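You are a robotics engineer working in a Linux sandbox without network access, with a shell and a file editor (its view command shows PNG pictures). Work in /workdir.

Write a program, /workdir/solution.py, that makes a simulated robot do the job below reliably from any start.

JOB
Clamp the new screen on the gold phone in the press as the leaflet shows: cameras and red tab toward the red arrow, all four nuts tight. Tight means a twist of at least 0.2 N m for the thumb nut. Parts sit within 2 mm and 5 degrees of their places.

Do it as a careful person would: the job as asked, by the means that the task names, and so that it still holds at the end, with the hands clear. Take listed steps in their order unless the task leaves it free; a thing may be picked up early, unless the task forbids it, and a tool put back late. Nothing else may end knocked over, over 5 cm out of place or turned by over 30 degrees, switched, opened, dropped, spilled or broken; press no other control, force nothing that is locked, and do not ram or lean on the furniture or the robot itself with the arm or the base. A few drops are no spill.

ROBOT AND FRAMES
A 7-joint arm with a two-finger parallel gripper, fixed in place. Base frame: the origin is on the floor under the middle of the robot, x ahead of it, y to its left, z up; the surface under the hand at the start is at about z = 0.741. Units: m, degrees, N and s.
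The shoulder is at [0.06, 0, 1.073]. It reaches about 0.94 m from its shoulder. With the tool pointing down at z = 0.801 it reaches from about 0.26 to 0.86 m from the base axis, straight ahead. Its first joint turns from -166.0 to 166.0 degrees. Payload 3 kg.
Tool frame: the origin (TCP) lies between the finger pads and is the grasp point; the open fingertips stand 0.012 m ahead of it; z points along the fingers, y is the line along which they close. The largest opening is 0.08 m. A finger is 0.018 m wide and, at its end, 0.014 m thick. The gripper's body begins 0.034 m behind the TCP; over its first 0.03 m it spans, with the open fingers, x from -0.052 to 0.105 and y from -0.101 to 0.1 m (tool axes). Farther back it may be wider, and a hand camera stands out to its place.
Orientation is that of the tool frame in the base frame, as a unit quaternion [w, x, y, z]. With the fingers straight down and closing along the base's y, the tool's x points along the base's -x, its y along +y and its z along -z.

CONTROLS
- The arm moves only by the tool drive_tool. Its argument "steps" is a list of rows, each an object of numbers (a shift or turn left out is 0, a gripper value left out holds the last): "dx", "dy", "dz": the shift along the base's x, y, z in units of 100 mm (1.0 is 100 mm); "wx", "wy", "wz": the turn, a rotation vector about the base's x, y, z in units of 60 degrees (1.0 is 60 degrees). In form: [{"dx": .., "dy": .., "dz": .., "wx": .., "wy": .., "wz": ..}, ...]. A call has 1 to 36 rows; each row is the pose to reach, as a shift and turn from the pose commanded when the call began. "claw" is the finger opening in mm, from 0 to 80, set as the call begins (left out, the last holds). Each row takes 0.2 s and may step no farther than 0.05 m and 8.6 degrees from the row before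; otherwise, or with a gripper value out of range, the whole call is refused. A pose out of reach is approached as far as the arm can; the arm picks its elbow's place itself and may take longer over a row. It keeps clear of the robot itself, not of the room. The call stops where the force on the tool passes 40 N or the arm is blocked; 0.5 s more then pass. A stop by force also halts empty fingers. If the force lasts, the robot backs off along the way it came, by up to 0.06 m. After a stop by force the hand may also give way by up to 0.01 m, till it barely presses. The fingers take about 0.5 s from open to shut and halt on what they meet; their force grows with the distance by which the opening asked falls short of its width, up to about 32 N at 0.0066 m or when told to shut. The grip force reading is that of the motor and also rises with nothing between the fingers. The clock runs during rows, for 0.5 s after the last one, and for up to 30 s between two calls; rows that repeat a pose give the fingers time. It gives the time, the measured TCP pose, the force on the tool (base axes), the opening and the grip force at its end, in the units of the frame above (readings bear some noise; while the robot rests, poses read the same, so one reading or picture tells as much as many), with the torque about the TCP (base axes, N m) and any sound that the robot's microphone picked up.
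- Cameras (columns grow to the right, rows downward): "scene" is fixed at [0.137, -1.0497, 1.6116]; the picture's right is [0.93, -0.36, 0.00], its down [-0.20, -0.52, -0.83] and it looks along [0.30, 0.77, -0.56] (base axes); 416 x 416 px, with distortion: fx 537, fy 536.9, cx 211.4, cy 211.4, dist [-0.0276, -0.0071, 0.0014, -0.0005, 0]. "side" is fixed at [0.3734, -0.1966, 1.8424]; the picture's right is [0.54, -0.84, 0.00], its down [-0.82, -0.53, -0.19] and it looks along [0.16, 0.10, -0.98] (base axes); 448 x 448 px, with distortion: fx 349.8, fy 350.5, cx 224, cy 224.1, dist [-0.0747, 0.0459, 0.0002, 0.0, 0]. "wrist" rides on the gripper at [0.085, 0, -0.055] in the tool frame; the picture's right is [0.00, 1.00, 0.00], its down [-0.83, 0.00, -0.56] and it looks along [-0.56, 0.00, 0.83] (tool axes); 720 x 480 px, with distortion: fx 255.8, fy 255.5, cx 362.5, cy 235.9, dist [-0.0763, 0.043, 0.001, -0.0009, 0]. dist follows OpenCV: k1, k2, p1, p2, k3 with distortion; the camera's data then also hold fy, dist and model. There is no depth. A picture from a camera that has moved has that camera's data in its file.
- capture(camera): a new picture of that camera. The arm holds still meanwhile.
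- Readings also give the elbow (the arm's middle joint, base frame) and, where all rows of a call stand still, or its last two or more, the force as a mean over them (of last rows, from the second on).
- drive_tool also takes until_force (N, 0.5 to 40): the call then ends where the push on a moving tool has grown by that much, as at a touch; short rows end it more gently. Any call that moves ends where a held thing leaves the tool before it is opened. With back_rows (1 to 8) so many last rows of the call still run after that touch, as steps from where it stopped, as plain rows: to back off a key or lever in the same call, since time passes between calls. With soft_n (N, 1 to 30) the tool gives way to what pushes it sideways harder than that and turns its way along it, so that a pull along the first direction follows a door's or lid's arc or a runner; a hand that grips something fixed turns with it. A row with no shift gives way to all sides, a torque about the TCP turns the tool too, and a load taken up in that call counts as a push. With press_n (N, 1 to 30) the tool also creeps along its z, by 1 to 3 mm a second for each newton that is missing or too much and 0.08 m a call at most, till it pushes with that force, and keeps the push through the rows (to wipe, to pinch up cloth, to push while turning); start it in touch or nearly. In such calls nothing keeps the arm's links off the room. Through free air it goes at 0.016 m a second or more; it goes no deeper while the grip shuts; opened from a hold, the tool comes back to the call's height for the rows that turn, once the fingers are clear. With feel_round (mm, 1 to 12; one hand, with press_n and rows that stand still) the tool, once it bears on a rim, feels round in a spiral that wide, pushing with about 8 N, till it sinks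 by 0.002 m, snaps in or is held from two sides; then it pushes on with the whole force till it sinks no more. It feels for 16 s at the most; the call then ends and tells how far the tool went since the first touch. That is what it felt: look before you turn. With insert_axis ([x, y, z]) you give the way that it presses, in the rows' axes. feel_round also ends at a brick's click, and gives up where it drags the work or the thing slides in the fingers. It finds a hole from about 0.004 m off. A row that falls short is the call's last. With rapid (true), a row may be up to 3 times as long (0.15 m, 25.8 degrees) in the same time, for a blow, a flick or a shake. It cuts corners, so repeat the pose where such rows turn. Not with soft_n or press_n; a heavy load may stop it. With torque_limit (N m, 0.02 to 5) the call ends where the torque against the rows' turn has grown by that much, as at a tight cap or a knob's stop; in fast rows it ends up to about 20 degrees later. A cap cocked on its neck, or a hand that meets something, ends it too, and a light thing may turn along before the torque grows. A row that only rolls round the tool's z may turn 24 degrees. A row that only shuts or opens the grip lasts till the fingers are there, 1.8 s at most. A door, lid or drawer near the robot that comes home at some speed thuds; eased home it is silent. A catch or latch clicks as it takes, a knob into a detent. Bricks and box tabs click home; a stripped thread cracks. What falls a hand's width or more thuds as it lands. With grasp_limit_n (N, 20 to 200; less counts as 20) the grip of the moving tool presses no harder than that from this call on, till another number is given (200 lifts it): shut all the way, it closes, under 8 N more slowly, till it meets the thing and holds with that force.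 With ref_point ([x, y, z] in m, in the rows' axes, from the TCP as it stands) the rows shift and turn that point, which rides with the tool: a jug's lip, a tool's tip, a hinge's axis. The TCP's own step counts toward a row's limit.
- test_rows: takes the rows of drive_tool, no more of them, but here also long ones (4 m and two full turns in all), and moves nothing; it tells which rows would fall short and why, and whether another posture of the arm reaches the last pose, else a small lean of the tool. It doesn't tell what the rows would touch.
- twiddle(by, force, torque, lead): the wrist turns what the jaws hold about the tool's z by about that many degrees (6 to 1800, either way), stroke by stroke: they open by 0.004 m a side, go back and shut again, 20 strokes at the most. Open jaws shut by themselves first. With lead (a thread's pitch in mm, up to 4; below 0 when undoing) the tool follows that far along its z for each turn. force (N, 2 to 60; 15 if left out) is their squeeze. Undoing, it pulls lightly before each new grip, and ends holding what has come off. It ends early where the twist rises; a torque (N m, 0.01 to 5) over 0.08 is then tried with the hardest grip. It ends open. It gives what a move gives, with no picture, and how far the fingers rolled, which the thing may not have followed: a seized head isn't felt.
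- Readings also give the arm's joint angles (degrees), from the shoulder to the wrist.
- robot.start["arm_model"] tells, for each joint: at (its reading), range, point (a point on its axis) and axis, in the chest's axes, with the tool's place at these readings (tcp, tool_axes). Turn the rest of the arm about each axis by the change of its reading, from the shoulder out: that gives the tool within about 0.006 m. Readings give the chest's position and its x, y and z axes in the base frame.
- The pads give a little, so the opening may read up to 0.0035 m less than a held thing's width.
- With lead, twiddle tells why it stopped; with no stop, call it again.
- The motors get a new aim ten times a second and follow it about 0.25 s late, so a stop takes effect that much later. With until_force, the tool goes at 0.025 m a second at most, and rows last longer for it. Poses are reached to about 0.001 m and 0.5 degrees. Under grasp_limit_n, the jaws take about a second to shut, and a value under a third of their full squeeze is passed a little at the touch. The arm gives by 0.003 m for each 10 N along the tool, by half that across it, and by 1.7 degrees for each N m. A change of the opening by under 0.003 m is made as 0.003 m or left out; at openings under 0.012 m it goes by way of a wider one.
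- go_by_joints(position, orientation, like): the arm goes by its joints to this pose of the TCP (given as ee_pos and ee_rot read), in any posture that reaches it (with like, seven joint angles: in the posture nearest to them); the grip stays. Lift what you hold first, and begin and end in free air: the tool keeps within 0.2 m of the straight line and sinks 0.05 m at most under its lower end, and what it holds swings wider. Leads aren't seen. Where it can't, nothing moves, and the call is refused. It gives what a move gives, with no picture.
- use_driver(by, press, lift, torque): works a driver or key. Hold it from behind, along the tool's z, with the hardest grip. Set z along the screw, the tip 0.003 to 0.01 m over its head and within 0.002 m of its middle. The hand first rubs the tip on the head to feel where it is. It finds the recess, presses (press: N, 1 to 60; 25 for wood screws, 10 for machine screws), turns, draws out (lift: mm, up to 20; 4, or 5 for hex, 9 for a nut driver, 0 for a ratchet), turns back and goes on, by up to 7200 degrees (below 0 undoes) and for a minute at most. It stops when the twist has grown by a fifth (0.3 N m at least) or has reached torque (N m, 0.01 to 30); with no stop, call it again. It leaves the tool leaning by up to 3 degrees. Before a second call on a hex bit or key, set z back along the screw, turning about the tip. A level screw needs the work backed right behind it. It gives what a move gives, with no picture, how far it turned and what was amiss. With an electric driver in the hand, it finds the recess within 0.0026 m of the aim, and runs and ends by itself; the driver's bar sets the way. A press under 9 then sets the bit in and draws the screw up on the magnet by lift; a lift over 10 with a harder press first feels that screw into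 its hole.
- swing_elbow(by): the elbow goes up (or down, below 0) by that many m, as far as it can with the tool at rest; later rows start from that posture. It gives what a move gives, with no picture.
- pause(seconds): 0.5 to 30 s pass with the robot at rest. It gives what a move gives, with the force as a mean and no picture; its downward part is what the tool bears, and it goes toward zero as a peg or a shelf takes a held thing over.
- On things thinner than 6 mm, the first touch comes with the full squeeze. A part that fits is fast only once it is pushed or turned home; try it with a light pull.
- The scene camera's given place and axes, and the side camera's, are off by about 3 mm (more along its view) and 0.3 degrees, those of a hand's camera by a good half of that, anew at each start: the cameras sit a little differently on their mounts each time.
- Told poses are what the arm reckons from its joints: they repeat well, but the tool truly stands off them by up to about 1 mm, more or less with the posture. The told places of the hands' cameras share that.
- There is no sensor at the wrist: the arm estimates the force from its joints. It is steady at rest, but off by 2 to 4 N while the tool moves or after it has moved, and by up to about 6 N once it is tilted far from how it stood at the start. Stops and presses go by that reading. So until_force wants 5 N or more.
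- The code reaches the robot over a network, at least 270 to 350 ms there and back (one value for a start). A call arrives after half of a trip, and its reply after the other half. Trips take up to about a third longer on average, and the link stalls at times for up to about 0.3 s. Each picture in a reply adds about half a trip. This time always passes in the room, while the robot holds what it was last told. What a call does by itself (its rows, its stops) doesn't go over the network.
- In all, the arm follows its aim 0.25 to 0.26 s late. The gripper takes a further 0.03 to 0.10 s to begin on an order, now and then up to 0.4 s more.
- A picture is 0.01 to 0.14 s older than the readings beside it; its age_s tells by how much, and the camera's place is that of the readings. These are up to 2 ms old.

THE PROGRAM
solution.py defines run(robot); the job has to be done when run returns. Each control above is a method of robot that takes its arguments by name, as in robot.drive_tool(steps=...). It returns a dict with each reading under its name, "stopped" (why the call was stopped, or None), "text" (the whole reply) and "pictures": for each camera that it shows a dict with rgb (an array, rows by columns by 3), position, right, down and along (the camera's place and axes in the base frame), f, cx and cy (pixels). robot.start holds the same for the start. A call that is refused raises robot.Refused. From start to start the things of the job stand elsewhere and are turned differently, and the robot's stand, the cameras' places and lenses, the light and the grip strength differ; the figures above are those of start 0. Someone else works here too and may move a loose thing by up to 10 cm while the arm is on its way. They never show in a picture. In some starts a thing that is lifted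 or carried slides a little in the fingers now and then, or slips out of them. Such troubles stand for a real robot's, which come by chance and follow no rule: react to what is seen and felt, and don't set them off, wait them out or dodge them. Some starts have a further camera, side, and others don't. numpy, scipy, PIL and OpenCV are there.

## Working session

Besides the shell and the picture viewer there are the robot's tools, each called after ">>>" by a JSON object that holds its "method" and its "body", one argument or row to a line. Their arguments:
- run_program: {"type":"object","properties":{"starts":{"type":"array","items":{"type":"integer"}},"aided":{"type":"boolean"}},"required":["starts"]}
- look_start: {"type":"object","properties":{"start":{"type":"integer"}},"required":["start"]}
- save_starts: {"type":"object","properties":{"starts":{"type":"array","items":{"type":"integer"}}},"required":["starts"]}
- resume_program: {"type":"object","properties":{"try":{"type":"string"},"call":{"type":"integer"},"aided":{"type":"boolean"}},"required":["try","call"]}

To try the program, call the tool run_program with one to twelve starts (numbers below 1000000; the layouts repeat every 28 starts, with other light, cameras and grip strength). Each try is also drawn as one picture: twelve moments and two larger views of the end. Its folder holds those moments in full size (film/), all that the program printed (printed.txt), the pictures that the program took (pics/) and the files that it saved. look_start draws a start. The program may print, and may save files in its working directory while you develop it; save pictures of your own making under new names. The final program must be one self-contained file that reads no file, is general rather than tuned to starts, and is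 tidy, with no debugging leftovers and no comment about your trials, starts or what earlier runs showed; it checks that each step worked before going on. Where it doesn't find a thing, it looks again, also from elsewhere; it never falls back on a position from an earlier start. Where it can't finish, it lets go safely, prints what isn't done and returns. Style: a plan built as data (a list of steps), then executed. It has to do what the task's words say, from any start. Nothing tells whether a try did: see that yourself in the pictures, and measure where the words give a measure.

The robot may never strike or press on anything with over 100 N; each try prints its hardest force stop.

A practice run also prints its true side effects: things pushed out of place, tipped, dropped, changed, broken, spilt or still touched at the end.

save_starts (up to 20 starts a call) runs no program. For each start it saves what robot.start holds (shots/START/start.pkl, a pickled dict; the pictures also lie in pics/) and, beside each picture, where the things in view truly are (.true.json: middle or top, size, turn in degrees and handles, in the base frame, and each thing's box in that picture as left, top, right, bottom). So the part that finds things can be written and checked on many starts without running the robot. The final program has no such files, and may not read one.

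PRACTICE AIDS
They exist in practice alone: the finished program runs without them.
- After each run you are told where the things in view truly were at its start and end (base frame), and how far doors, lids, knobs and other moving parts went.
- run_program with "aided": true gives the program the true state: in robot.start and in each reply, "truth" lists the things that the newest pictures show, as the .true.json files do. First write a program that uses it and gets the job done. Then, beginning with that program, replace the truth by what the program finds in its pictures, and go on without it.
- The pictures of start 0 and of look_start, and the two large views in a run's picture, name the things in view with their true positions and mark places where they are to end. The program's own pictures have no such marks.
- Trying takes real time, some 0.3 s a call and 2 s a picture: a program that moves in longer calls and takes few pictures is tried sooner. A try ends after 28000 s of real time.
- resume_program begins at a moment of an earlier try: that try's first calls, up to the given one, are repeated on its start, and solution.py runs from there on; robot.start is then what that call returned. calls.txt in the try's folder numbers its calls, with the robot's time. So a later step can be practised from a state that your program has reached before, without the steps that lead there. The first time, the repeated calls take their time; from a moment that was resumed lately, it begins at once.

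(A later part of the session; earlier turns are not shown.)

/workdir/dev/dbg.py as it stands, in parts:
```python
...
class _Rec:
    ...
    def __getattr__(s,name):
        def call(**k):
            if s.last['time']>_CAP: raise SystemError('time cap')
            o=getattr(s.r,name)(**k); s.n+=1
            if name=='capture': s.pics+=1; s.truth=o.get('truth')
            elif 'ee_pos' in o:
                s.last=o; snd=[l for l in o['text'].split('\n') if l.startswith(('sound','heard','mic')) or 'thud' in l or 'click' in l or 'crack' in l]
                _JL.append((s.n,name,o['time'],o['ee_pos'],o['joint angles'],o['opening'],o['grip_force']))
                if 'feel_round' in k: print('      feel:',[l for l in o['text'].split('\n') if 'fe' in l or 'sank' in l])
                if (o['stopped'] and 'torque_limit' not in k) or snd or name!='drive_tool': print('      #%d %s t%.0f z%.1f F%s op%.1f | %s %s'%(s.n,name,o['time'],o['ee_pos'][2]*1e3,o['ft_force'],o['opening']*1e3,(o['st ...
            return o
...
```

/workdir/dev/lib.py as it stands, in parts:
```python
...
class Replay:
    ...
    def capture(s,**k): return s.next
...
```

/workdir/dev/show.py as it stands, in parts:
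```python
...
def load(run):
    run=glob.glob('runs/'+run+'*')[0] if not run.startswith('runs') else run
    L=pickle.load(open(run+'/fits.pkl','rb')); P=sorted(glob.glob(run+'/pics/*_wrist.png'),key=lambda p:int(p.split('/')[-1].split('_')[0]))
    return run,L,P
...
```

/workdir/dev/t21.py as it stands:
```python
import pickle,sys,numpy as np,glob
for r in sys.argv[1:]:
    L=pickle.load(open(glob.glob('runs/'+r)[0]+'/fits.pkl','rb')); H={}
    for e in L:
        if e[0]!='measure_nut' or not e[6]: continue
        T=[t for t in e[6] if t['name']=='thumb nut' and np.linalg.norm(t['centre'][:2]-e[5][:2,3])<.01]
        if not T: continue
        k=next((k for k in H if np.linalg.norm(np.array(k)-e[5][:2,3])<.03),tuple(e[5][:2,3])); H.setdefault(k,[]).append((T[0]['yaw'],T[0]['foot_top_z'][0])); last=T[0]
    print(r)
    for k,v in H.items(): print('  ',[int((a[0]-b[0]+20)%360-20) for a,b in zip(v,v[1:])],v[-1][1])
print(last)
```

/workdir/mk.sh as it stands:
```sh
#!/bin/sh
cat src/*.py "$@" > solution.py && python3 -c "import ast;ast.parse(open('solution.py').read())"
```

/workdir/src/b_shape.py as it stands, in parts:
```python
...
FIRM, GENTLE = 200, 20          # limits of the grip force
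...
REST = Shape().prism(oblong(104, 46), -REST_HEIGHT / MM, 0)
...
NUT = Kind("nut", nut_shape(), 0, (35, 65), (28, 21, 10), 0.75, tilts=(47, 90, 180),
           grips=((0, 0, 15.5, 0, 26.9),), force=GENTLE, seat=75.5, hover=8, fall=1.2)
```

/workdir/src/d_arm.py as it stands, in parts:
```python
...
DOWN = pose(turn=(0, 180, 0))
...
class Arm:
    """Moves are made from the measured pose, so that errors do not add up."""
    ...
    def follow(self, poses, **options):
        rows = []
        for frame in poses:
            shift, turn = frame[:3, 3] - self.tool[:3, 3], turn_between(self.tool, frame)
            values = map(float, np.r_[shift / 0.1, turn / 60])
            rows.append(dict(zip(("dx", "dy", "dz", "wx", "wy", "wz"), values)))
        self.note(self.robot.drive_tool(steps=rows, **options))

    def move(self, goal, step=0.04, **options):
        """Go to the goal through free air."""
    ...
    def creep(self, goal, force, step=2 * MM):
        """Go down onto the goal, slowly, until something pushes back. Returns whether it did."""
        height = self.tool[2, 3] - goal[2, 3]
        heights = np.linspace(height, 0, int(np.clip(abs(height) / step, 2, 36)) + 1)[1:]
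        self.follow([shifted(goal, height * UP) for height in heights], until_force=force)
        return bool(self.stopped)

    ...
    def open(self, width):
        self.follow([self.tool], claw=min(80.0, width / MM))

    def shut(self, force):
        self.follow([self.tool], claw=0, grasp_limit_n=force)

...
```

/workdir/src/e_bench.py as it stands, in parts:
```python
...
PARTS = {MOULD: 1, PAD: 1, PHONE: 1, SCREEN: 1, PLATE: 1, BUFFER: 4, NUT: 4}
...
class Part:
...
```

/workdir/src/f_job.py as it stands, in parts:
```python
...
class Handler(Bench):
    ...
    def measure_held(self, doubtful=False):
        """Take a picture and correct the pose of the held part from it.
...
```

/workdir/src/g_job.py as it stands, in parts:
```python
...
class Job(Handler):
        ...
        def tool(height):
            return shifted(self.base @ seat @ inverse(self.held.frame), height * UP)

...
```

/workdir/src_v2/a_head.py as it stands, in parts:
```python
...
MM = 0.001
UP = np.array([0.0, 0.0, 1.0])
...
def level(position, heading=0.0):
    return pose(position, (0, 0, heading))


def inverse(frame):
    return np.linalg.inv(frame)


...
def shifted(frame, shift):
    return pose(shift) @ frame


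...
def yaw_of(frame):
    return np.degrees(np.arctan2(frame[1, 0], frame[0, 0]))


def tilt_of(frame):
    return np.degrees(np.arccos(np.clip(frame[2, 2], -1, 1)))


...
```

```bash
cd /workdir; c() { sed -e 's/^ *//' -e 's/stopped in row \([0-9]*\): the force on the tool changed by as much as was asked.*/touch r\1/' -e 's/, /,/g' -e 's/drive_tool/dt/' | cut -c1-170; }; echo 100; sed -n '/slide the plate/,$p' runs/024_start100/debug.txt | c | head -20; echo 96; sed -n '/slide the plate/,/buffer on post 1/p' runs/024_start96/debug.txt | c | grep -v "measure_\|offset"| head -24;  echo 93; grep -B14 -A14 "Trouble" runs/024_start93/debug.txt | c
```

```text
100
== #219 t404 cpu45 slide the plate onto the four posts
#225 p56 measure 0.94 n424 d[0.4,-0.2,0.9] r[-0.0,-0.1,-0.1]
seen [762.8,457.1,740.6] y143.8 t0.0 [(0.742,0)]
Trouble with the step 'slide the plate onto the four posts': the plate is not in the fingers.
#235 p58 measure_base 0.95 n424 d[-0.4,0.1,0.0] r[-0.0,0.0,-0.1]
base [550.7,541.8,740.5] y-35.0 t0.0 short -1.8
parts [('buffer','[505.6,421.9,740.5] y164.8 t0.0'),('nut','[712.1,241.2,740.5] y159.7 t0.0'),('nut','[456.9,487.2,740.5] y160.3 t0.0')]
== #247 t450 cpu62 slide the plate onto the four posts
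Trouble with the step 'slide the plate onto the four posts': the plate is out of reach.
#253 p66 measure_base 0.89 n397 d[0.1,0.1,0.0] r[0.0,0.0,-0.1]
base [550.8,541.9,740.5] y-35.1 t0.0 short -1.7
parts [('buffer','[505.9,422.2,740.5] y164.3 t0.0'),('buffer','[748.9,310.9,740.5] y162.5 t0.0'),('buffer','[549.0,319.2,740.5] y137.2 t0.0'),('nut','[634.9,270.8,740.5] 
== #265 t494 cpu79 slide the plate onto the four posts
Trouble with the step 'slide the plate onto the four posts': the plate is out of reach.
#268 swing_elbow t513 z1000.1 F[2.0,-1.0,1.0] op79.7 |   0 None [31.9,7.5]
#272 p74 measure_base 0.94 n419 d[0.1,0.1,0.0] r[0.0,0.0,-0.0]
base [551.0,541.9,740.5] y-35.1 t0.0 short -1.6
#273 swing_elbow t523 z900.7 F[1.3,-2.2,1.4] op79.7 |   0 None [25.6,-68.7]
#276 swing_elbow t528 z1000.4 F[1.8,-1.1,0.2] op79.7 |   0 None [24.2,-11.4]
parts [('buffer','[505.7,421.8,740.5] y164.0 t0.0'),('buffer','[549.0,319.0,740.5] y137.0 t0.0'),('nut','[712.3,241.4,740.5] y158.0 t0.0')]
96
== #135 t249 cpu43 slide the plate onto the four posts
Trouble with the step 'slide the plate onto the four posts': the plate is out of reach.
base [501.6,555.3,739.3] y-6.5 t0.0 short -8.3
parts [('buffer','[381.3,335.4,739.3] y76.0 t0.0'),('nut','[331.8,502.3,739.3] y116.3 t0.0')]
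== #153 t280 cpu60 slide the plate onto the four posts
#154 swing_elbow t297 z999.2 F[1.6,-0.6,-1.8] op80.0 |   0 None [32.3,8.1]
#159 p50 measure 0.61 n279 d[-0.3,0.4,0.0] r[-0.5,1.0,0.0]
seen [815.5,463.2,739.3] y12.3 t0.0 [(0.74,1)]
took plate cost 8.9 grip [-20.0,0.0,24.9] tilt 32 twist -65 r 0.867 op 16.0
#166 dt t326 z766.4 F[2.1,-0.8,-4.2] op16.0 | touch r11
laid [623.4,372.9,741.8] y93.1 t0.5
#169 swing_elbow t332 z816.6 F[0.7,-0.3,-1.3] op30.0 |   0 None [21.6,-100.9]
#173 p52 measure 0.97 n253 d[1.4,0.4,1.0] r[0.6,-0.1,-0.0]
seen [623.1,375.4,739.3] y92.9 t0.0 [(0.742,0)]
took plate cost 0.8 grip [0.0,0.0,22.0] tilt 0 twist 14 r 0.676 op 16.0
#186 dt t361 z807.2 F[0.1,0.2,-1.3] op16.0 | touch r20
#190 p56 put_in 1.00 n124 d[0.1,-0.1,0.3] r[0.1,-0.4,-0.1]
== #190 t365 cpu66 put a buffer on post 1
93
== #391 t799 cpu49 screw a nut onto post 4
#399 p84 measure 0.96 n161 d[-0.6,-0.4,0.4] r[0.1,-0.7,0.0]
seen [767.0,-198.5,740.9] y162.2 t0.0 [(0.742,0)]
took nut cost 0.9 grip [0.0,0.0,15.5] tilt 0 twist -62 r 0.734 op 26.3
#408 p85 measure_held 1.00 n52 d[0.1,-0.2,0.5] r[-0.3,-1.0,0.0]
#408 p85 measure_held 0.98 n51 d[0.7,-0.1,0.0] r[0.0,-0.8,0.0]
#408 p85 measure_base 0.97 n28 d[-0.6,1.4,0.3] r[-0.0,0.0,-0.0]
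#410 p86 measure_held 1.00 n52 d[-0.8,0.0,0.5] r[0.1,0.3,0.0]
#410 p86 measure_held 1.00 n52 d[-0.1,-0.0,0.0] r[0.0,-0.1,0.0]
#410 p86 measure_base 0.82 n32 d[-0.0,0.6,0.2] r[0.0,0.0,-0.0]
#412 dt t837 z830.2 F[1.8,-1.0,-3.4] op25.5 | touch r7
offset 0.6 over -1.3 turn 0.1
#422 p87 measure_nut 0.80 n67 d[1.1,-2.3,-1.1] r[0.0,0.0,-0.0]
offset 2.5 over -1.1 turn 0.0
Trouble with the step 'screw a nut onto post 4': the nut is not on its post.
#428 p89 measure_base 0.97 n230 d[-0.3,-1.6,0.4] r[0.0,0.0,-1.0]
base [686.3,-59.3,740.9] y-1.7 t0.0 short -43.8
missing nut 1 views 6 flat cpu52
missing nut 1 views 6 fallen cpu71
missing nut 0 views 6 raised cpu73
parts [('nut','[740.8,-106.5,815.7] y170.3 t0.7')]
== #440 t891 cpu73 screw a nut onto post 4
#444 p97 measure 0.95 n159 d[-0.3,-0.1,0.4] r[0.9,0.7,-0.0]
seen [741.2,-106.3,816.2] y170.3 t0.0 [(0.796,0),(0.817,0)]
offset 0.4 over -0.2 turn 172.0
offset 0.4 over -0.2 turn 157.0
offset 0.4 over -0.2 turn 142.0
offset 0.4 over -0.2 turn 127.0
offset 0.4 over -0.2 turn 112.0
```

```bash
cd /workdir; c() { sed -e 's/^ *//' -e 's/stopped in row \([0-9]*\): the force on the tool changed by as much as was asked.*/touch r\1/' -e 's/, /,/g' -e 's/drive_tool/dt/' | cut -c1-190; }; echo 104; sed -n '/screw a nut onto post 3/,$p' runs/024_start104/debug.txt | c | grep -v "swing\|missing" | head -64; echo 84;  grep -B6 -A3 "does not sit" runs/024_start84/debug.txt | c; grep -B3 "40 N" runs/024_start101/debug.txt | c
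```

```text
104
== #454 t894 cpu95 screw a nut onto post 3
#460 p100 measure 0.95 n160 d[0.5,0.7,0.3] r[1.5,-0.3,0.0]
seen [643.9,291.0,742.4] y165.4 t0.0 [(0.742,0)]
took nut cost 0.8 grip [0.0,0.0,15.5] tilt 0 twist 4 r 0.652 op 26.6
#469 p101 measure_held 1.00 n54 d[0.3,-0.3,0.6] r[0.1,-0.5,-0.0]
#469 p101 measure_held 1.00 n54 d[1.2,-0.2,0.0] r[0.0,-0.6,0.0]
#469 p101 measure_base 1.00 n88 d[-0.5,0.2,0.6] r[0.1,0.1,0.2]
#471 p102 measure_held 0.96 n52 d[-0.7,-0.1,0.5] r[0.2,0.1,0.0]
#471 p102 measure_held 0.98 n53 d[0.0,-0.1,0.0] r[0.0,-0.1,0.0]
#471 p102 measure_base 1.00 n80 d[-0.1,0.4,0.3] r[0.1,0.1,0.1]
#473 dt t930 z834.9 F[0.8,-1.2,-0.5] op25.4 | touch r7
offset 0.5 over 0.8 turn 0.3
#482 p103 measure_nut 0.00 n0 d[0.0,0.0,0.0] r[0.0,0.0,0.0]
offset 0.0 over 0.0 turn 0.0
Trouble with the step 'screw a nut onto post 3': the nut is not on its post.
#488 p105 measure_base 0.98 n246 d[-0.5,-0.8,0.7] r[0.0,-0.1,-0.2]
base [422.8,628.3,742.4] y-43.6 t0.0 short -2.4
parts [('nut','[495.3,767.1,755.5] y150.2 t87.8'),('nut','[314.8,473.2,751.9] y-126.1 t88.3')]
== #500 t980 cpu121 screw a nut onto post 3
Trouble with the step 'screw a nut onto post 3': the nut is out of reach.
#506 p113 measure_base 0.96 n244 d[-0.4,-0.3,0.6] r[0.0,-0.2,-0.1]
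base [422.7,628.1,742.4] y-43.7 t0.0 short -2.5
parts [('nut','[315.2,472.1,755.7] y152.1 t88.5'),('nut','[495.8,768.3,753.8] y149.5 t86.2')]
== #518 t1031 cpu149 screw a nut onto post 3
#523 p121 measure 0.72 n122 d[2.4,-0.7,0.8] r[0.2,1.5,0.0]
seen [314.8,473.3,753.2] y-31.1 t90.3 [(0.735,90)]
took nut cost 0.0 grip [-4.2,0.0,10.0] tilt 44 twist 41 r 0.538 op 26.6
Tipped nut [314.8,473.3,753.2] y-31.1 t90.3 last 30
#539 p123 measure 0.40 n69 d[-2.3,0.3,-0.8] r[5.1,6.6,0.0]
seen [533.6,460.5,742.2] y-31.2 t0.0 [(0.742,0)]
took nut cost 0.8 grip [0.0,0.0,15.5] tilt 0 twist -0 r 0.661 op 25.4
#548 p124 measure_held 1.00 n52 d[0.3,-0.3,0.3] r[0.0,-0.6,0.0]
#548 p124 measure_held 1.00 n52 d[0.7,-0.2,0.0] r[0.0,-0.6,0.0]
#548 p124 measure_base 1.00 n90 d[-0.1,-0.3,0.8] r[0.0,0.1,0.1]
#550 p125 measure_held 0.98 n51 d[-0.5,-0.1,0.3] r[0.1,0.0,-0.0]
#550 p125 measure_held 0.98 n51 d[0.0,-0.1,0.0] r[0.0,-0.1,-0.0]
#550 p125 measure_base 1.00 n84 d[-0.3,0.5,0.5] r[-0.0,0.1,0.0]
#552 dt t1123 z833.3 F[0.3,-1.1,-0.8] op25.4 | touch r5
offset 0.3 over -0.2 turn 0.2
#561 p126 measure_nut 0.85 n71 d[-0.4,-0.5,0.7] r[0.0,-0.0,-0.0]
offset 0.6 over 0.7 turn 0.0
nut 2 75.7 [('pressure ',0.788,0),('thumb nut',0.817,0),('thumb nut',0.812,0),('thumb nut',0.812,0)]
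#587 p127 measure_nut 0.76 n64 d[-0.3,-0.4,0.1] r[0.0,-0.0,-0.0]
offset 0.5 over 0.1 turn 0.0
nut 2 70.8 [('pressure ',0.788,0),('thumb nut',0.812,0),('thumb nut',0.812,0),('thumb nut',0.812,0)]
== #587 t1222 cpu161 screw a nut onto post 4
Trouble with the step 'screw a nut onto post 4': the nut is out of reach.
#593 p129 measure_base 0.98 n246 d[-0.1,0.0,0.6] r[0.1,-0.1,0.2]
base [422.1,628.2,742.4] y-43.3 t0.0 short -3.0
parts [('nut','[493.7,764.9,755.2] y160.6 t87.9')]
== #605 t1252 cpu174 screw a nut onto post 4
Trouble with the step 'screw a nut onto post 4': the nut is out of reach.
#611 p137 measure_base 0.98 n249 d[-0.0,-0.1,0.6] r[-0.1,0.1,-0.1]
base [422.0,628.1,742.4] y-43.4 t0.0 short -3.0
parts [('nut','[493.9,764.1,756.1] y124.7 t87.0')]
== #623 t1290 cpu196 screw a nut onto post 4
Trouble with the step 'screw a nut onto post 4': the nut is out of reach.
#630 p145 measure_base 0.96 n244 d[-0.6,0.0,0.6] r[0.1,-0.1,-0.0]
base [422.1,627.8,742.4] y-43.3 t0.0 short -3.3
parts [('nut','[493.7,764.5,755.3] y132.9 t85.1')]
== #644 t1341 cpu232 screw a nut onto post 4
Trouble with the step 'screw a nut onto post 4': the nut is out of reach.
#651 p153 measure_base 0.97 n247 d[-0.0,-0.3,0.5] r[-0.0,-0.0,-0.1]
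base [422.1,627.8,742.4] y-43.3 t0.0 short -3.2
84
#145 p45 measure_held 0.90 n134 d[0.0,0.0,0.0] r[-0.1,-0.0,-0.0]
#145 p45 measure_base 1.00 n76 d[-0.1,0.1,-0.0] r[-0.0,0.0,0.1]
#147 dt t233 z818.9 F[-1.5,0.0,-1.8] op15.8 | touch r17
#148 p46 measure_held 0.71 n93 d[-1.4,-2.1,-2.4] r[-1.8,1.5,1.4]
offset 2.8 over 5.3 turn 2.7
#150 p47 measure_held 0.52 n79 d[1.7,1.8,-2.7] r[-0.8,-0.3,0.7]
Trouble with the step 'slide the plate onto the four posts': the plate does not sit right in the fingers.
#154 dt t246 z772.9 F[-0.8,1.6,-2.6] op15.8 | touch r8
laid [722.5,-203.3,745.4] y2.1 t2.4
#162 p49 measure_base 1.00 n442 d[0.3,-0.2,0.0] r[0.0,0.0,-0.2]
#139 swing_elbow t263 z818.6 F[1.9,-0.1,-1.8] op73.8 |   0 None [33.4,-141.9]
#143 p42 measure 0.79 n206 d[-0.6,1.3,-0.6] r[0.8,-0.4,0.2]
seen [370.2,-262.1,739.7] y-100.2 t0.0 [(0.74,1)]
#147 dt t277 z762.1 F[-1.6,-2.5,-1.5] op15.9 | stopped in row 1: the force on the tool passed its limit at 40 N (the readi 
```

```bash
cd /workdir && python3 dev/t21.py 024_start106 024_start94 024_start101 024_start99 | grep -v name; grep hard runs/024_start94/debug.txt | tr -s ' ' | tr '\n' ';'; echo; grep hard runs/024_start106/debug.txt | tr -s ' ' | tr '\n' ';'; echo; grep -h -A1 "z83[0-9].* op2[56].*changed" runs/024*/debug.txt | grep offset | awk '{printf "%s/%s ", $2,$4}'
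```

```text
024_start106
   [186, 1, 180, 180, 77, 72, 22, 25] 0.811
   [181, 0, 180, 163, 5, 4, 5, 22] 0.811
   [1, 0, 180, 180, 180, 180, 162, 34] 0.811
   [0, 0, 180, 180, 180, 59, 1, 1] 0.811
024_start94
   [2, 0, 179, 137, 136, 104] 0.811
   [2, 0, 180, 180, 76, 46] 0.811
   [0, 0, 179, 180, 165, 50] 0.811
   [0, 0, 178, 180, 103, 50] 0.811
024_start101
   [2, 0, 180, 182, 158, 38, 5] 0.811
   [178, 0, 179, 179, 180, 137, 30] 0.811
   [1, -1, 180, 202, 86, 57, 18] 0.811
   [179, 0, 180, 172, 1, 0, 1] 0.811
024_start99
   [182, 0, 180, 180, 172, 169, 22] 0.811
   [-5, 0, 180, 179, 164, 8, 13] 0.811
   [-9, 0, 179, 180, 167, 33, 16] 0.811
   [0, -1, 180, 185, 129, 13, 5] 0.811
 hard 0 0 j7 [0, 0] grip 0.0; hard 1 0 j7 [0, 0] grip 0.0; hard 2 0 j7 [0, 0] grip 0.1; hard 3 1 j7 [0, 0] grip 0.1; hard 0 1 j7 [0, 0] grip 0.1; hard 1 0 j7 [0, 0] grip 0.2; hard 2 0 j7 [0, 0] grip 0.1; hard 3 0 j7 [0, 0] grip 0.1; hard 0 0 j7 [0, 0] grip 0.0; hard 1 0 j7 [0, 0] grip 0.0; hard 2 0 j7 [0, 0] grip 0.1; hard 3 0 j7 [0, -1] grip 0.1; hard 0 0 j7 [0, 0] grip 0.1; hard 1 1 j7 [0, 0] grip 0.0; hard 2 1 j7 [0, -1] grip 0.1; hard 3 1 j7 [0, 0] grip 0.1; hard 0 1 j7 [0, 0] grip 0.0; hard 1 1 j7 [0, 0] grip 0.1; hard 2 1 j7 [0, 0] grip 0.1; hard 3 1 j7 [0, 0] grip 0.0;
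 hard 0 0 j7 [0, 0] grip 0.1; hard 1 0 j7 [0, 0] grip 0.1; hard 2 0 j7 [0, 0] grip 0.0; hard 3 0 j7 [0, 0] grip 0.1; hard 0 0 j7 [0, 0] grip 0.1; hard 1 0 j7 [0, 0] grip 0.2; hard 2 0 j7 [0, 0] grip 0.1; hard 3 0 j7 [0, 0] grip 0.1; hard 0 1 j7 [0, -1] grip 0.1; hard 1 1 j7 [-1, 0] grip 0.1; hard 2 0 j7 [0, 0] grip 0.1; hard 3 0 j7 [0, 1] grip 0.0; hard 0 1 j7 [0, 0] grip 0.1; hard 1 1 j7 [-1, -1] grip 0.1; hard 2 0 j7 [0, 0] grip 0.1; hard 3 1 j7 [0, -1] grip 0.0; hard 0 1 j7 [0, 0] grip 0.2; hard 1 1 j7 [0, 0] grip 0.2; hard 2 0 j7 [0, 0] grip 0.0; hard 3 1 j7 [0, 0] grip 0.0; hard 0 1 j7 [0, 0] grip 0.1; hard 1 1 j7 [0, -1] grip 0.1; hard 2 1 j7 [0, 0] grip 0.1; hard 3 1 j7 [0, 0] grip 0.1; hard 0 1 j7 [0, 0] grip 0.0; hard 1 1 j7 [-1, -1] grip 0.0; hard 2 1 j7 [0, 0] grip 0.1; hard 3 1 j7 [0, 0] grip 0.1;
0.3/-0.1 0.6/0.5 0.9/-0.1 0.4/1.1 0.9/-0.1 0.6/0.1 0.5/0.8 0.3/-0.2 0.4/0.9 0.2/0.1 0.4/0.2 0.6/0.4 0.3/0.3 0.3/0.4 0.4/1.0 0.9/0.6 0.3/-0.0 0.1/0.5 0.2/0.9 0.6/-1.3 0.3/0.0 0.1/0.2 0.5/0.6 0.1/0.8 0.4/-0.1 0.6/0.5 0.2/0.4 0.7/0.1 0.8/0.8 0.3/1.1 0.3/1.0 1.5/1.4 0.3/-0.2 0.3/0.5 0.5/0.4 0.5/0.1 
```

```bash
cd /workdir && python3 - <<'E'
import pickle,numpy as np
J=pickle.load(open('runs/024_start104/joints.pkl','rb'))
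for j in J:
    if 472<=j[0]<=481 or 551<=j[0]<=558: print(j[0],j[2:])
L=pickle.load(open('runs/024_start104/fits.pkl','rb'))
for e in L:
    if e[1] in(102,103,125) and e[0] in('measure_base','measure_nut'): print(e[0],(e[5][:3,3]*1e3).round(1),[(t['name'][:9],t['centre'],t['tilt']) for t in e[6] if t['name'] in ('thumb nut','rubber buffer')])
E
python3 dev/show.py 024_start104 p102f p103f p105f p113f
```

```text
472 (927.7, [0.4135, 0.6991, 0.8425], [55.9, 61.6, 13.0, 56.8, -13.0, 62.5, -113.4], 0.0266, 17.7)
473 (929.9, [0.4137, 0.6997, 0.8349], [56.2, 62.6, 12.8, 56.0, -13.4, 62.5, -113.1], 0.0254, 17.9)
474 (934.1, [0.4124, 0.6978, 0.8351], [63.3, 61.7, -0.2, 56.4, 0.2, 62.2, -24.0], 0.0253, 18.2)
475 (938.1, [0.4122, 0.6998, 0.8349], [71.3, 63.0, -14.9, 55.7, 15.8, 63.2, 59.1], 0.0253, 18.0)
476 (939.3, [0.412, 0.6995, 0.8337], [71.3, 63.0, -14.9, 55.7, 15.8, 63.1, 59.1], 0.0413, 0.1)
477 (940.9, [0.4121, 0.6995, 0.8584], [71.4, 60.8, -15.0, 56.2, 15.3, 64.8, 59.3], 0.0413, 0.1)
478 (942.3, [0.4121, 0.6993, 0.8644], [71.4, 60.2, -15.0, 56.2, 15.2, 65.3, 59.3], 0.0413, 0.0)
479 (947.1, [0.4125, 0.6995, 0.864], [57.2, 59.8, 10.9, 56.3, -10.4, 64.7, -87.2], 0.0413, 0.0)
480 (949.1, [0.4128, 0.6993, 0.8645], [55.0, 60.1, 14.9, 56.4, -14.3, 64.9, -124.4], 0.0413, 0.0)
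481 (950.3, [0.4129, 0.6994, 0.8608], [55.0, 60.5, 14.8, 56.4, -14.4, 64.6, -124.3], 0.0413, 0.1)
551 (1120.8, [0.4142, 0.6994, 0.8417], [58.7, 61.3, 8.2, 56.6, -8.9, 62.3, -114.5], 0.0254, 18.0)
552 (1122.7, [0.4134, 0.6992, 0.8333], [58.7, 62.1, 8.2, 56.5, -9.1, 61.7, -114.4], 0.0254, 18.3)
553 (1127.0, [0.4139, 0.6997, 0.8331], [65.6, 63.0, -4.4, 54.4, 4.1, 63.4, -25.3], 0.0254, 17.9)
554 (1131.0, [0.4132, 0.6989, 0.8329], [72.8, 63.5, -17.8, 55.6, 18.7, 63.3, 57.7], 0.0254, 17.9)
555 (1132.2, [0.4108, 0.6992, 0.8328], [72.7, 63.4, -17.5, 55.7, 18.9, 63.4, 57.7], 0.0403, 0.0)
556 (1133.8, [0.4112, 0.6995, 0.8579], [72.8, 61.1, -17.7, 56.1, 18.4, 65.3, 57.8], 0.0403, 0.0)
557 (1135.1, [0.411, 0.6994, 0.8642], [72.8, 60.6, -17.7, 56.2, 18.3, 65.7, 57.9], 0.0403, 0.0)
558 (1139.9, [0.4123, 0.6993, 0.8643], [59.9, 59.3, 6.1, 56.6, -5.9, 64.4, -89.1], 0.0403, 0.1)
measure_base [422.8 628.2 788.7] [('rubber bu', [0.413, 0.699, 0.804], 0), ('rubber bu', [0.351, 0.634, 0.804], 0), ('rubber bu', [0.494, 0.622, 0.804], 0), ('rubber bu', [0.432, 0.557, 0.804], 0), ('thumb nut', [0.308, 0.476, 0.753], 90), ('thumb nut', [0.494, 0.621, 0.82], 0), ('thumb nut', [0.351, 0.634, 0.819], 0), ('thumb nut', [0.415, 0.699, 0.839], 1)]
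measure_nut [412.7 699.5 817.4] [('rubber bu', [0.413, 0.699, 0.804], 0), ('rubber bu', [0.351, 0.635, 0.804], 0), ('rubber bu', [0.494, 0.621, 0.804], 0), ('rubber bu', [0.432, 0.557, 0.804], 0), ('thumb nut', [0.308, 0.476, 0.753], 90), ('thumb nut', [0.494, 0.621, 0.82], 0), ('thumb nut', [0.351, 0.634, 0.819], 0), ('thumb nut', [0.49, 0.77, 0.755], 87)]
measure_base [422.5 628.1 788.9] [('rubber bu', [0.413, 0.699, 0.804], 0), ('rubber bu', [0.351, 0.635, 0.804], 0), ('rubber bu', [0.494, 0.621, 0.804], 0), ('rubber bu', [0.432, 0.557, 0.804], 0), ('thumb nut', [0.414, 0.7, 0.839], 1), ('thumb nut', [0.494, 0.621, 0.82], 0), ('thumb nut', [0.351, 0.634, 0.819], 0), ('thumb nut', [0.49, 0.77, 0.755], 87)]
```

View /workdir/view/a.png

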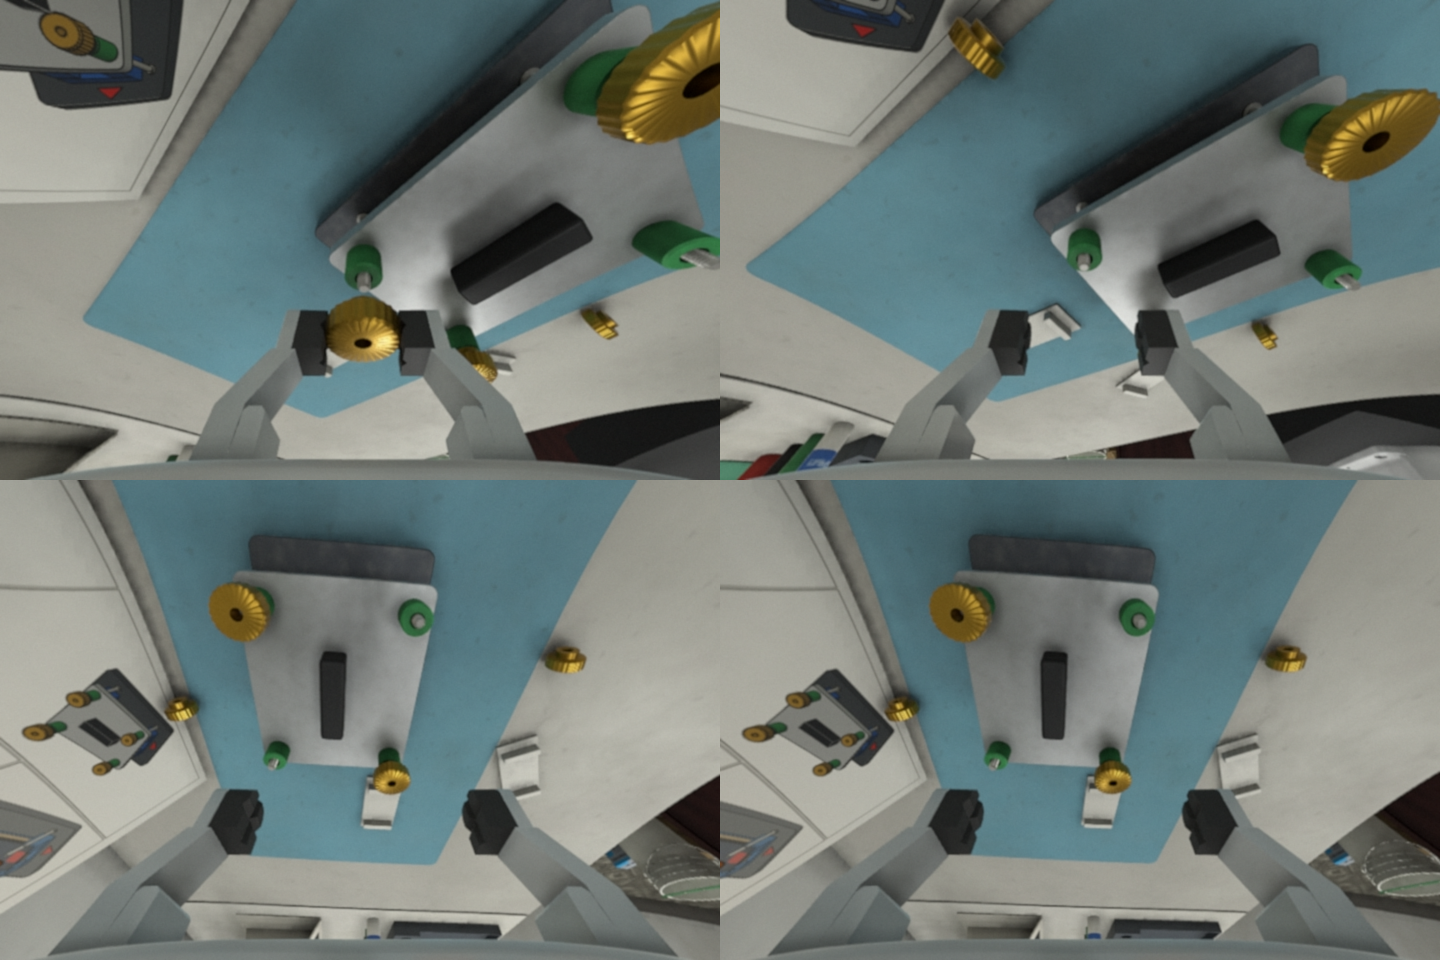

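```bash
cd /workdir && cat > dev/x6.py <<'E'


def run(robot):
    arm = Arm.__new__(Arm); arm.robot = robot; arm.note(robot.start); home = arm.tool.copy(); last = [None]
    note = arm.note
    def n2(r): last[0] = r; note(r)
    arm.note = n2
    def say(tag): print(tag, (arm.tool[:3, 3] * 1e3).round(1), (arm.stopped or '-')[:38], last[0]['ft_force'], flush=True)
    Z = {}
    for d in [(x, 0) for x in (-3, -2, -1, 0, 1, 2)] + [(-1, y) for y in (-2, -1, 1, 2)]:
        t = shifted(home, (d[0] * MM, d[1] * MM, -3 * MM)); arm.move(t); arm.move(t)
        arm.creep(shifted(t, -0.014 * UP), 7); say('touch %s' % (d,)); Z[d] = arm.tool[2, 3]; arm.move(t)
    for d, press in (((0.2, 0.6), 0), ((0.2, 0.6), 7), ((1.2, 0), 7), ((2.5, 0), 7), ((-1, 0), 7)):
        t = shifted(home, (d[0] * MM, d[1] * MM, -3 * MM)); arm.move(t); arm.move(t)
        arm.creep(shifted(t, -0.014 * UP), 7); say('TOUCH %s %s' % (d, press))
        axis = level(arm.tool[:3, 3] + (-1 * MM, 0, 0)); t0 = arm.tool.copy()
        tools = [axis @ level((0, 0, 0), a) @ inverse(axis) @ t0 for a in np.linspace(0, -190, 30)]
        arm.follow(tools[1:], **({'press_n': press} if press else {})); say(' turned')
        t1 = arm.tool.copy()
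        arm.follow([shifted(t1, h * MM * UP) for h in range(1, 7)], until_force=6); say(' pulled')
        caught = bool(arm.stopped)
        arm.follow([shifted(x, (1.5 if caught else 5) * MM * UP) for x in tools[::-1][1:]]); say(' back')
        t1 = arm.tool.copy()
        arm.follow([shifted(t1, h * MM * UP) for h in range(1, 7)], until_force=6); say(' pulled')
        if arm.stopped:
            arm.follow([t1 @ level((0, 0, -1 * MM), -a) for a in (7, 14, 21, 28, 35)]); t1 = arm.tool.copy()
            arm.follow([shifted(t1, h * MM * UP) for h in range(1, 7)], until_force=6); say(' pulled')
            if arm.stopped: break
        arm.move(home)
E
./mk.sh dev/x6.py
```

```text
(no output)
```

>>> {"method": "resume_program", "body": {
  "try": "024_start104",
  "call": 472
}}

```text
start 104: the program ran to its end; ended at 1100 s after 81 calls; force stops 0; side effects: press nut is still touched; picture: runs/025_start104/film.png
truly, at the start (base frame, m): press base middle [0.441, 0.654, 0.78], turned -44.0 degrees; phone mould middle [0.336, 0.816, 0.755], turned -33.0 degrees; opened gold phone middle [0.189, 0.557, 0.759], turned -17.0 degrees; new screen middle [0.248, 0.718, 0.757], turned -45.0 degrees; pressure pad middle [0.547, 0.365, 0.747], turned 117.0 degrees; pressure plate middle [0.617, 0.507, 0.755], turned -50.0 degrees; rubber buffer middle [0.409, 0.435, 0.75], turned 61.0 degrees; rubber buffer middle [0.407, 0.529, 0.75], turned -170.0 degrees; rubber buffer middle [0.339, 0.613, 0.75], turned 100.0 degrees; rubber buffer middle [0.301, 0.518, 0.75], turned 175.0 degrees; thumb nut middle [0.486, 0.307, 0.749], turned 161.0 degrees; thumb nut middle [0.52, 0.213, 0.747], turned 138.0 degrees; thumb nut middle [0.415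, 0.376, 0.747], turned 140.0 degrees; thumb nut middle [0.643, 0.29, 0.749], turned -121.0 degrees; phone rest middle [0.189, 0.556, 0.748], turned -17.0 degrees
truly, at the end (base frame, m): press base middle [0.422, 0.628, 0.78], turned -44.0 degrees; phone mould middle [0.423, 0.628, 0.77], turned 136.0 degrees; opened gold phone middle [0.423, 0.628, 0.771], turned -44.0 degrees; new screen middle [0.423, 0.628, 0.776], turned -44.0 degrees; pressure pad middle [0.422, 0.628, 0.783], turned 135.0 degrees; pressure plate middle [0.422, 0.628, 0.801], turned -44.0 degrees; rubber buffer middle [0.413, 0.699, 0.804], turned 99.0 degrees; rubber buffer middle [0.35, 0.634, 0.804], turned -172.0 degrees; rubber buffer middle [0.494, 0.621, 0.804], turned -16.0 degrees; rubber buffer middle [0.431, 0.557, 0.804], turned -161.0 degrees; thumb nut middle [0.308, 0.476, 0.753], turned -120.0 degrees; thumb nut middle [0.494, 0.622, 0.82], turned 76.0 degrees; thumb nut middle [0.351, 0.634, 0.819], turned 33.0 degrees; thumb nut middle [0.423, 0.699, 0.836], turned 2.0 degrees; screen rest middle [0.248, 0.718, 0.749], turned -45.0 degrees; leaflet middle [0.636, 0.777, 0.873], turned -44.0 degrees
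touch (-3, 0) [411.  698.9 835.9] stopped in row 5: the force on the too [-0.9, -1.1, 0.6]
touch (-2, 0) [411.3 699.3 835.8] stopped in row 6: the force on the too [-1.1, -1.3, 0.3]
touch (-1, 0) [412.8 699.2 835.9] stopped in row 6: the force on the too [0.4, -1.4, 0.3]
touch (0, 0) [414.1 699.1 835.7] stopped in row 5: the force on the too [1.3, -1.4, 0.2]
touch (1, 0) [416.4 699.1 831.4] stopped in row 7: the force on the too [2.3, -0.5, 0.1]
touch (2, 0) [416.6 698.6 831.2] stopped in row 7: the force on the too [0.9, -2.3, 0.2]
touch (-1, -2) [413.3 697.8 835.6] stopped in row 6: the force on the too [0.2, -0.9, 0.3]
touch (-1, -1) [413.7 698.4 835.5] stopped in row 6: the force on the too [-0.3, -1.3, 0.4]
touch (-1, 1) [413.1 700.1 835.5] stopped in row 5: the force on the too [0.7, -1.7, 0.8]
touch (-1, 2) [413.1 700.9 835.5] stopped in row 4: the force on the too [0.0, -1.3, -0.4]
TOUCH (0.2, 0.6) 0 [414.  699.3 835.4] stopped in row 5: the force on the too [0.6, -2.4, 0.1]
 turned [412.  699.7 835.1] - [-0.8, -1.2, 0.6]
 pulled [411.9 699.8 841.6] - [0.1, -0.9, -0.8]
 back [413.5 698.9 839.4] - [-0.1, -1.1, -2.3]
 pulled [414.  698.8 845.7] - [-0.3, -1.7, -1.9]
TOUCH (0.2, 0.6) 7 [413.8 699.8 835.1] stopped in row 4: the force on the too [1.0, -1.5, -0.8]
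 turned [413.5 700.3 835. ] - [-0.7, -2.6, 9.5]
 pulled [411.7 699.5 835. ] - [-0.3, -1.5, 0.5]
 back [414.3 699.7 840. ] - [0.6, -0.7, -1.0]
 pulled [414.4 699.8 846.7] - [0.2, -1.2, -1.2]
TOUCH (1.2, 0) 7 [414.9 699.1 834.7] stopped in row 6: the force on the too [1.2, -2.0, -0.6]
 turned [411.  699.8 830.3] - [-5.1, -5.3, 4.1]
 pulled [411.4 699.4 832.8] - [-2.4, -1.3, -1.8]
 back [416.5 698.6 839.5] - [1.1, 0.3, -1.5]
 pulled [416.3 698.8 845.9] - [1.0, -0.7, -1.6]
TOUCH (2.5, 0) 7 [415.9 699.4 830.1] stopped in row 7: the force on the too [0.7, -0.5, -1.2]
 turned [412.3 698.2 827.5] - [-5.2, -8.5, 7.6]
 pulled [412.3 698.2 828. ] - [-2.2, -2.5, -1.9]
 back [417.5 700.1 836.1] - [0.9, -1.4, -1.5]
 pulled [417.1 700.4 842.7] - [0.2, -1.6, -1.5]
TOUCH (-1, 0) 7 [413.  698.6 832.2] stopped in row 6: the force on the too [0.0, -1.3, 0.3]
 turned [410.5 699.2 824.1] - [-2.7, -3.6, 6.3]
 pulled [410.6 699.1 826.1] - [-0.1, -1.4, -0.3]
 back [413.8 698.3 837.5] - [0.1, -1.5, -0.3]
 pulled [413.7 698.3 843.2] - [0.2, -1.7, 0.6]
```

```bash
cd /workdir && cat > dev/restore.py <<'E'
# restore.py run title|index -> prints python source of restore(robot) for experiments
import pickle,sys,glob,numpy as np
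run=glob.glob('runs/'+sys.argv[1]+'*')[0]; ST=pickle.load(open(run+'/states.pkl','rb'))
s=[x for t,x in ST if x['n']<=int(sys.argv[2])][-1]
np.set_printoptions(precision=7,threshold=9999,linewidth=999)
print('''
def restore(robot):
    from numpy import array, float32
    s=%r
    K={k.name:k for k in PARTS}
    job=Job.__new__(Job); arm=job.arm=Arm.__new__(Arm); arm.robot=robot; arm.note(robot.start); arm.mount,arm.correction=s['mount'],s['correction']
    job.base,job.home,job.leaflet,job.ground=s['base'],s['home'],s['leaflet'],s['ground']
    job.loose=[Part(K[k],f) for k,f in s['loose']]; job.rests=[(REST,f) for f in s['rests']]; job.fitted={(K[k],p):f for (k,p),f in s['fitted'].items()}
    job.held=None; job.held_width=0; job.taken_from=None
    return job
'''%s)
E
python3 dev/restore.py 024_start104 472 > /tmp/rs.py; cat > dev/x6.py <<'E'


def run(robot):
    job = restore(robot); arm = job.arm; home = arm.tool.copy(); last = [robot.start]
    note = arm.note
    def n2(r): last[0] = r; note(r)
    arm.note = n2
    job.held = Part(NUT, inverse(arm.tool) @ level(arm.tool[:3, 3] - 0.0155 * UP, yaw_of(arm.tool @ DOWN))); job.held_width = 0.0269
    def say(tag, pic=True):
        extra = ''
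        if pic:
            T = robot.capture(camera='wrist')['truth']; t = min([t for t in T if t['name'] == 'thumb nut'], key=lambda t: np.linalg.norm(t['centre'] - arm.tool[:3, 3]))
            try: job.measure_held(True)
            except Trouble: pass
            f = arm.tool @ job.held.frame
            extra = (t['centre'], t['foot_top_z'][0], t['tilt'], 'seen', (f[:3, 3] * 1e3).round(1).tolist(), round(tilt_of(f)))
        print(tag, (arm.tool[:3, 3] * 1e3).round(1), (arm.stopped or '-')[:17], last[0]['ft_force'], *extra, flush=True)
    say('hover'); arm.shut(FIRM)
    for d, press in (((0, 0), 0), ((-1.2, 0), 0), ((-2.4, 0), 0), ((0, 0), 6), ((1.2, 0), 0)):
        t = shifted(home, (d[0] * MM, d[1] * MM, -3 * MM)); arm.move(t); arm.move(t)
        arm.creep(shifted(t, -0.014 * UP), 6); say('TOUCH %s %s' % (d, press))
        axis = level((arm.tool @ job.held.frame)[:3, 3]); t0 = arm.tool.copy()
        tools = [axis @ level((0, 0, a / 360 * MM), a) @ inverse(axis) @ t0 for a in np.linspace(0, -190, 30)]
        arm.follow(tools[1:], **({'press_n': press} if press else {})); say(' turned')
        t1 = arm.tool.copy()
        arm.follow([shifted(t1, h * MM * UP) for h in range(1, 11)], until_force=6); say(' pulled')
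        caught = bool(arm.stopped)
        tools = [axis @ level((0, 0, a / 360 * MM), a) @ inverse(axis) @ t0 for a in np.linspace(-190, 25, 30)]
        arm.follow([shifted(x, (1 if caught else 7) * MM * UP) for x in tools[1:]])
        if caught:
            t1 = arm.tool.copy(); arm.follow([shifted(t1, h * MM * UP) for h in range(1, 8)], until_force=6); say(' undone')
            if arm.stopped: break
        arm.move(home)
E
./mk.sh /tmp/rs.py dev/x6.py
```

```text
(no output)
```

>>> {"method": "resume_program", "body": {
  "try": "024_start104",
  "call": 472,
  "aided": true
}}

```text
start 104: the program ran to its end; ended at 1062 s after 77 calls; force stops 0; side effects: press nut is still touched; picture: runs/026_start104/film.png
truly, at the start (base frame, m): press base middle [0.441, 0.654, 0.78], turned -44.0 degrees; phone mould middle [0.336, 0.816, 0.755], turned -33.0 degrees; opened gold phone middle [0.189, 0.557, 0.759], turned -17.0 degrees; new screen middle [0.248, 0.718, 0.757], turned -45.0 degrees; pressure pad middle [0.547, 0.365, 0.747], turned 117.0 degrees; pressure plate middle [0.617, 0.507, 0.755], turned -50.0 degrees; rubber buffer middle [0.409, 0.435, 0.75], turned 61.0 degrees; rubber buffer middle [0.407, 0.529, 0.75], turned -170.0 degrees; rubber buffer middle [0.339, 0.613, 0.75], turned 100.0 degrees; rubber buffer middle [0.301, 0.518, 0.75], turned 175.0 degrees; thumb nut middle [0.486, 0.307, 0.749], turned 161.0 degrees; thumb nut middle [0.52, 0.213, 0.747], turned 138.0 degrees; thumb nut middle [0.415, 0.376, 0.747], turned 140.0 degrees; thumb nut middle [0.643, 0.29, 0.749], turned -121.0 degrees; phone rest middle [0.189, 0.556, 0.748], turned -17.0 degrees
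truly, at the end (base frame, m): press base middle [0.422, 0.628, 0.78], turned -43.0 degrees; phone mould middle [0.422, 0.629, 0.77], turned 137.0 degrees; pressure plate middle [0.421, 0.628, 0.801], turned -43.0 degrees; rubber buffer middle [0.411, 0.7, 0.804], turned 101.0 degrees; rubber buffer middle [0.349, 0.634, 0.804], turned -171.0 degrees; rubber buffer middle [0.493, 0.623, 0.804], turned -15.0 degrees; rubber buffer middle [0.431, 0.557, 0.804], turned -161.0 degrees; thumb nut middle [0.308, 0.476, 0.753], turned -120.0 degrees; thumb nut middle [0.493, 0.623, 0.82], turned 76.0 degrees; thumb nut middle [0.35, 0.634, 0.819], turned 34.0 degrees; thumb nut middle [0.411, 0.699, 0.831], turned 2.0 degrees; screen rest middle [0.248, 0.718, 0.749], turned -45.0 degrees; leaflet middle [0.636, 0.777, 0.873], turned -44.0 degrees; phone rest middle [0.189, 0.556, 0.748], turned -17.0 degrees
hover [413.8 698.9 842.4] - [-0.2, -0.7, -1.1] [0.415, 0.699, 0.834] 0.826 1 seen [413.8, 699.2, 826.7] 0
TOUCH (0, 0) 0 [413.7 699.1 834.1] stopped in row 4: [-0.2, -1.5, -0.5] [0.413, 0.699, 0.825] 0.817 0 seen [413.1, 699.3, 818.5] 0
 turned [413.4 699.2 833.7] - [4.0, -0.2, 0.0] [0.413, 0.699, 0.824] 0.817 0 seen [414.4, 698.8, 817.9] 0
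 pulled [413.4 699.2 833.7] stopped in row 5: [1.6, -0.3, 0.0] [0.413, 0.699, 0.824] 0.817 0 seen [414.5, 698.8, 817.9] 0
 undone [413.2 699.1 842.6] - [-0.5, -1.0, -0.8] [0.413, 0.699, 0.833] 0.825 0 seen [410.8, 698.3, 825.7] 1
TOUCH (-1.2, 0) 0 [413.3 699.2 834.6] stopped in row 4: [0.9, -1.4, -0.5] [0.413, 0.699, 0.825] 0.817 0 seen [412.4, 699.4, 818.5] 0
 turned [411.2 699.4 833.9] - [1.6, -0.9, 0.8] [0.413, 0.699, 0.824] 0.817 0 seen [413.8, 698.8, 818.0] 0
 pulled [411.2 699.4 833.9] stopped in row 4: [0.7, -1.3, 0.1] [0.413, 0.699, 0.824] 0.817 0 seen [413.8, 698.8, 818.0] 0
 undone [413.5 699.8 842.8] - [-0.4, -0.5, -1.4] [0.412, 0.699, 0.834] 0.822 20 seen [408.0, 697.1, 827.7] 4
TOUCH (-2.4, 0) 0 [412.  699.1 836. ] stopped in row 4: [0.7, -1.6, 0.6] [0.411, 0.699, 0.828] 0.816 20 seen [409.9, 699.2, 822.6] 15
 turned [406.8 699.6 835.8] - [-0.1, -1.4, 0.1] [0.408, 0.699, 0.827] 0.815 17 seen [410.0, 698.9, 820.8] 16
 pulled [407.  699.5 845.5] - [0.3, -1.2, -1.6] [0.408, 0.699, 0.837] 0.826 16 seen [410.8, 698.6, 830.1] 15
TOUCH (0, 0) 6 [413.7 699.1 836.3] stopped in row 5: [0.3, -0.9, 0.3] [0.413, 0.699, 0.827] 0.816 14 seen [410.6, 699.2, 821.4] 14
 turned [406.7 699.9 833.8] - [-0.7, -0.3, 2.3] [0.407, 0.7, 0.825] 0.814 15 seen [409.7, 699.3, 818.9] 14
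 pulled [406.8 699.5 842.6] - [0.1, -0.5, -0.8] [0.407, 0.699, 0.834] 0.823 11 seen [409.8, 698.7, 827.1] 11
TOUCH (1.2, 0) 0 [414.3 699.7 833.6] stopped in row 6: [-1.5, -1.3, -3.4] [0.413, 0.7, 0.827] 0.819 0 seen [411.0, 700.0, 818.0] 2
 turned [408.4 700.2 833.7] - [1.8, -1.2, -3.5] [0.412, 0.7, 0.824] 0.817 0 seen [412.8, 699.3, 817.9] 0
 pulled [408.4 700.2 833.7] stopped in row 4: [0.2, -2.2, -2.5] [0.412, 0.7, 0.824] 0.817 0 seen [412.8, 699.3, 817.9] 0
 undone [414.  701.3 842.8] - [-0.1, -0.3, -0.8] [0.411, 0.7, 0.833] 0.825 0 seen [409.4, 699.5, 825.5] 1
```

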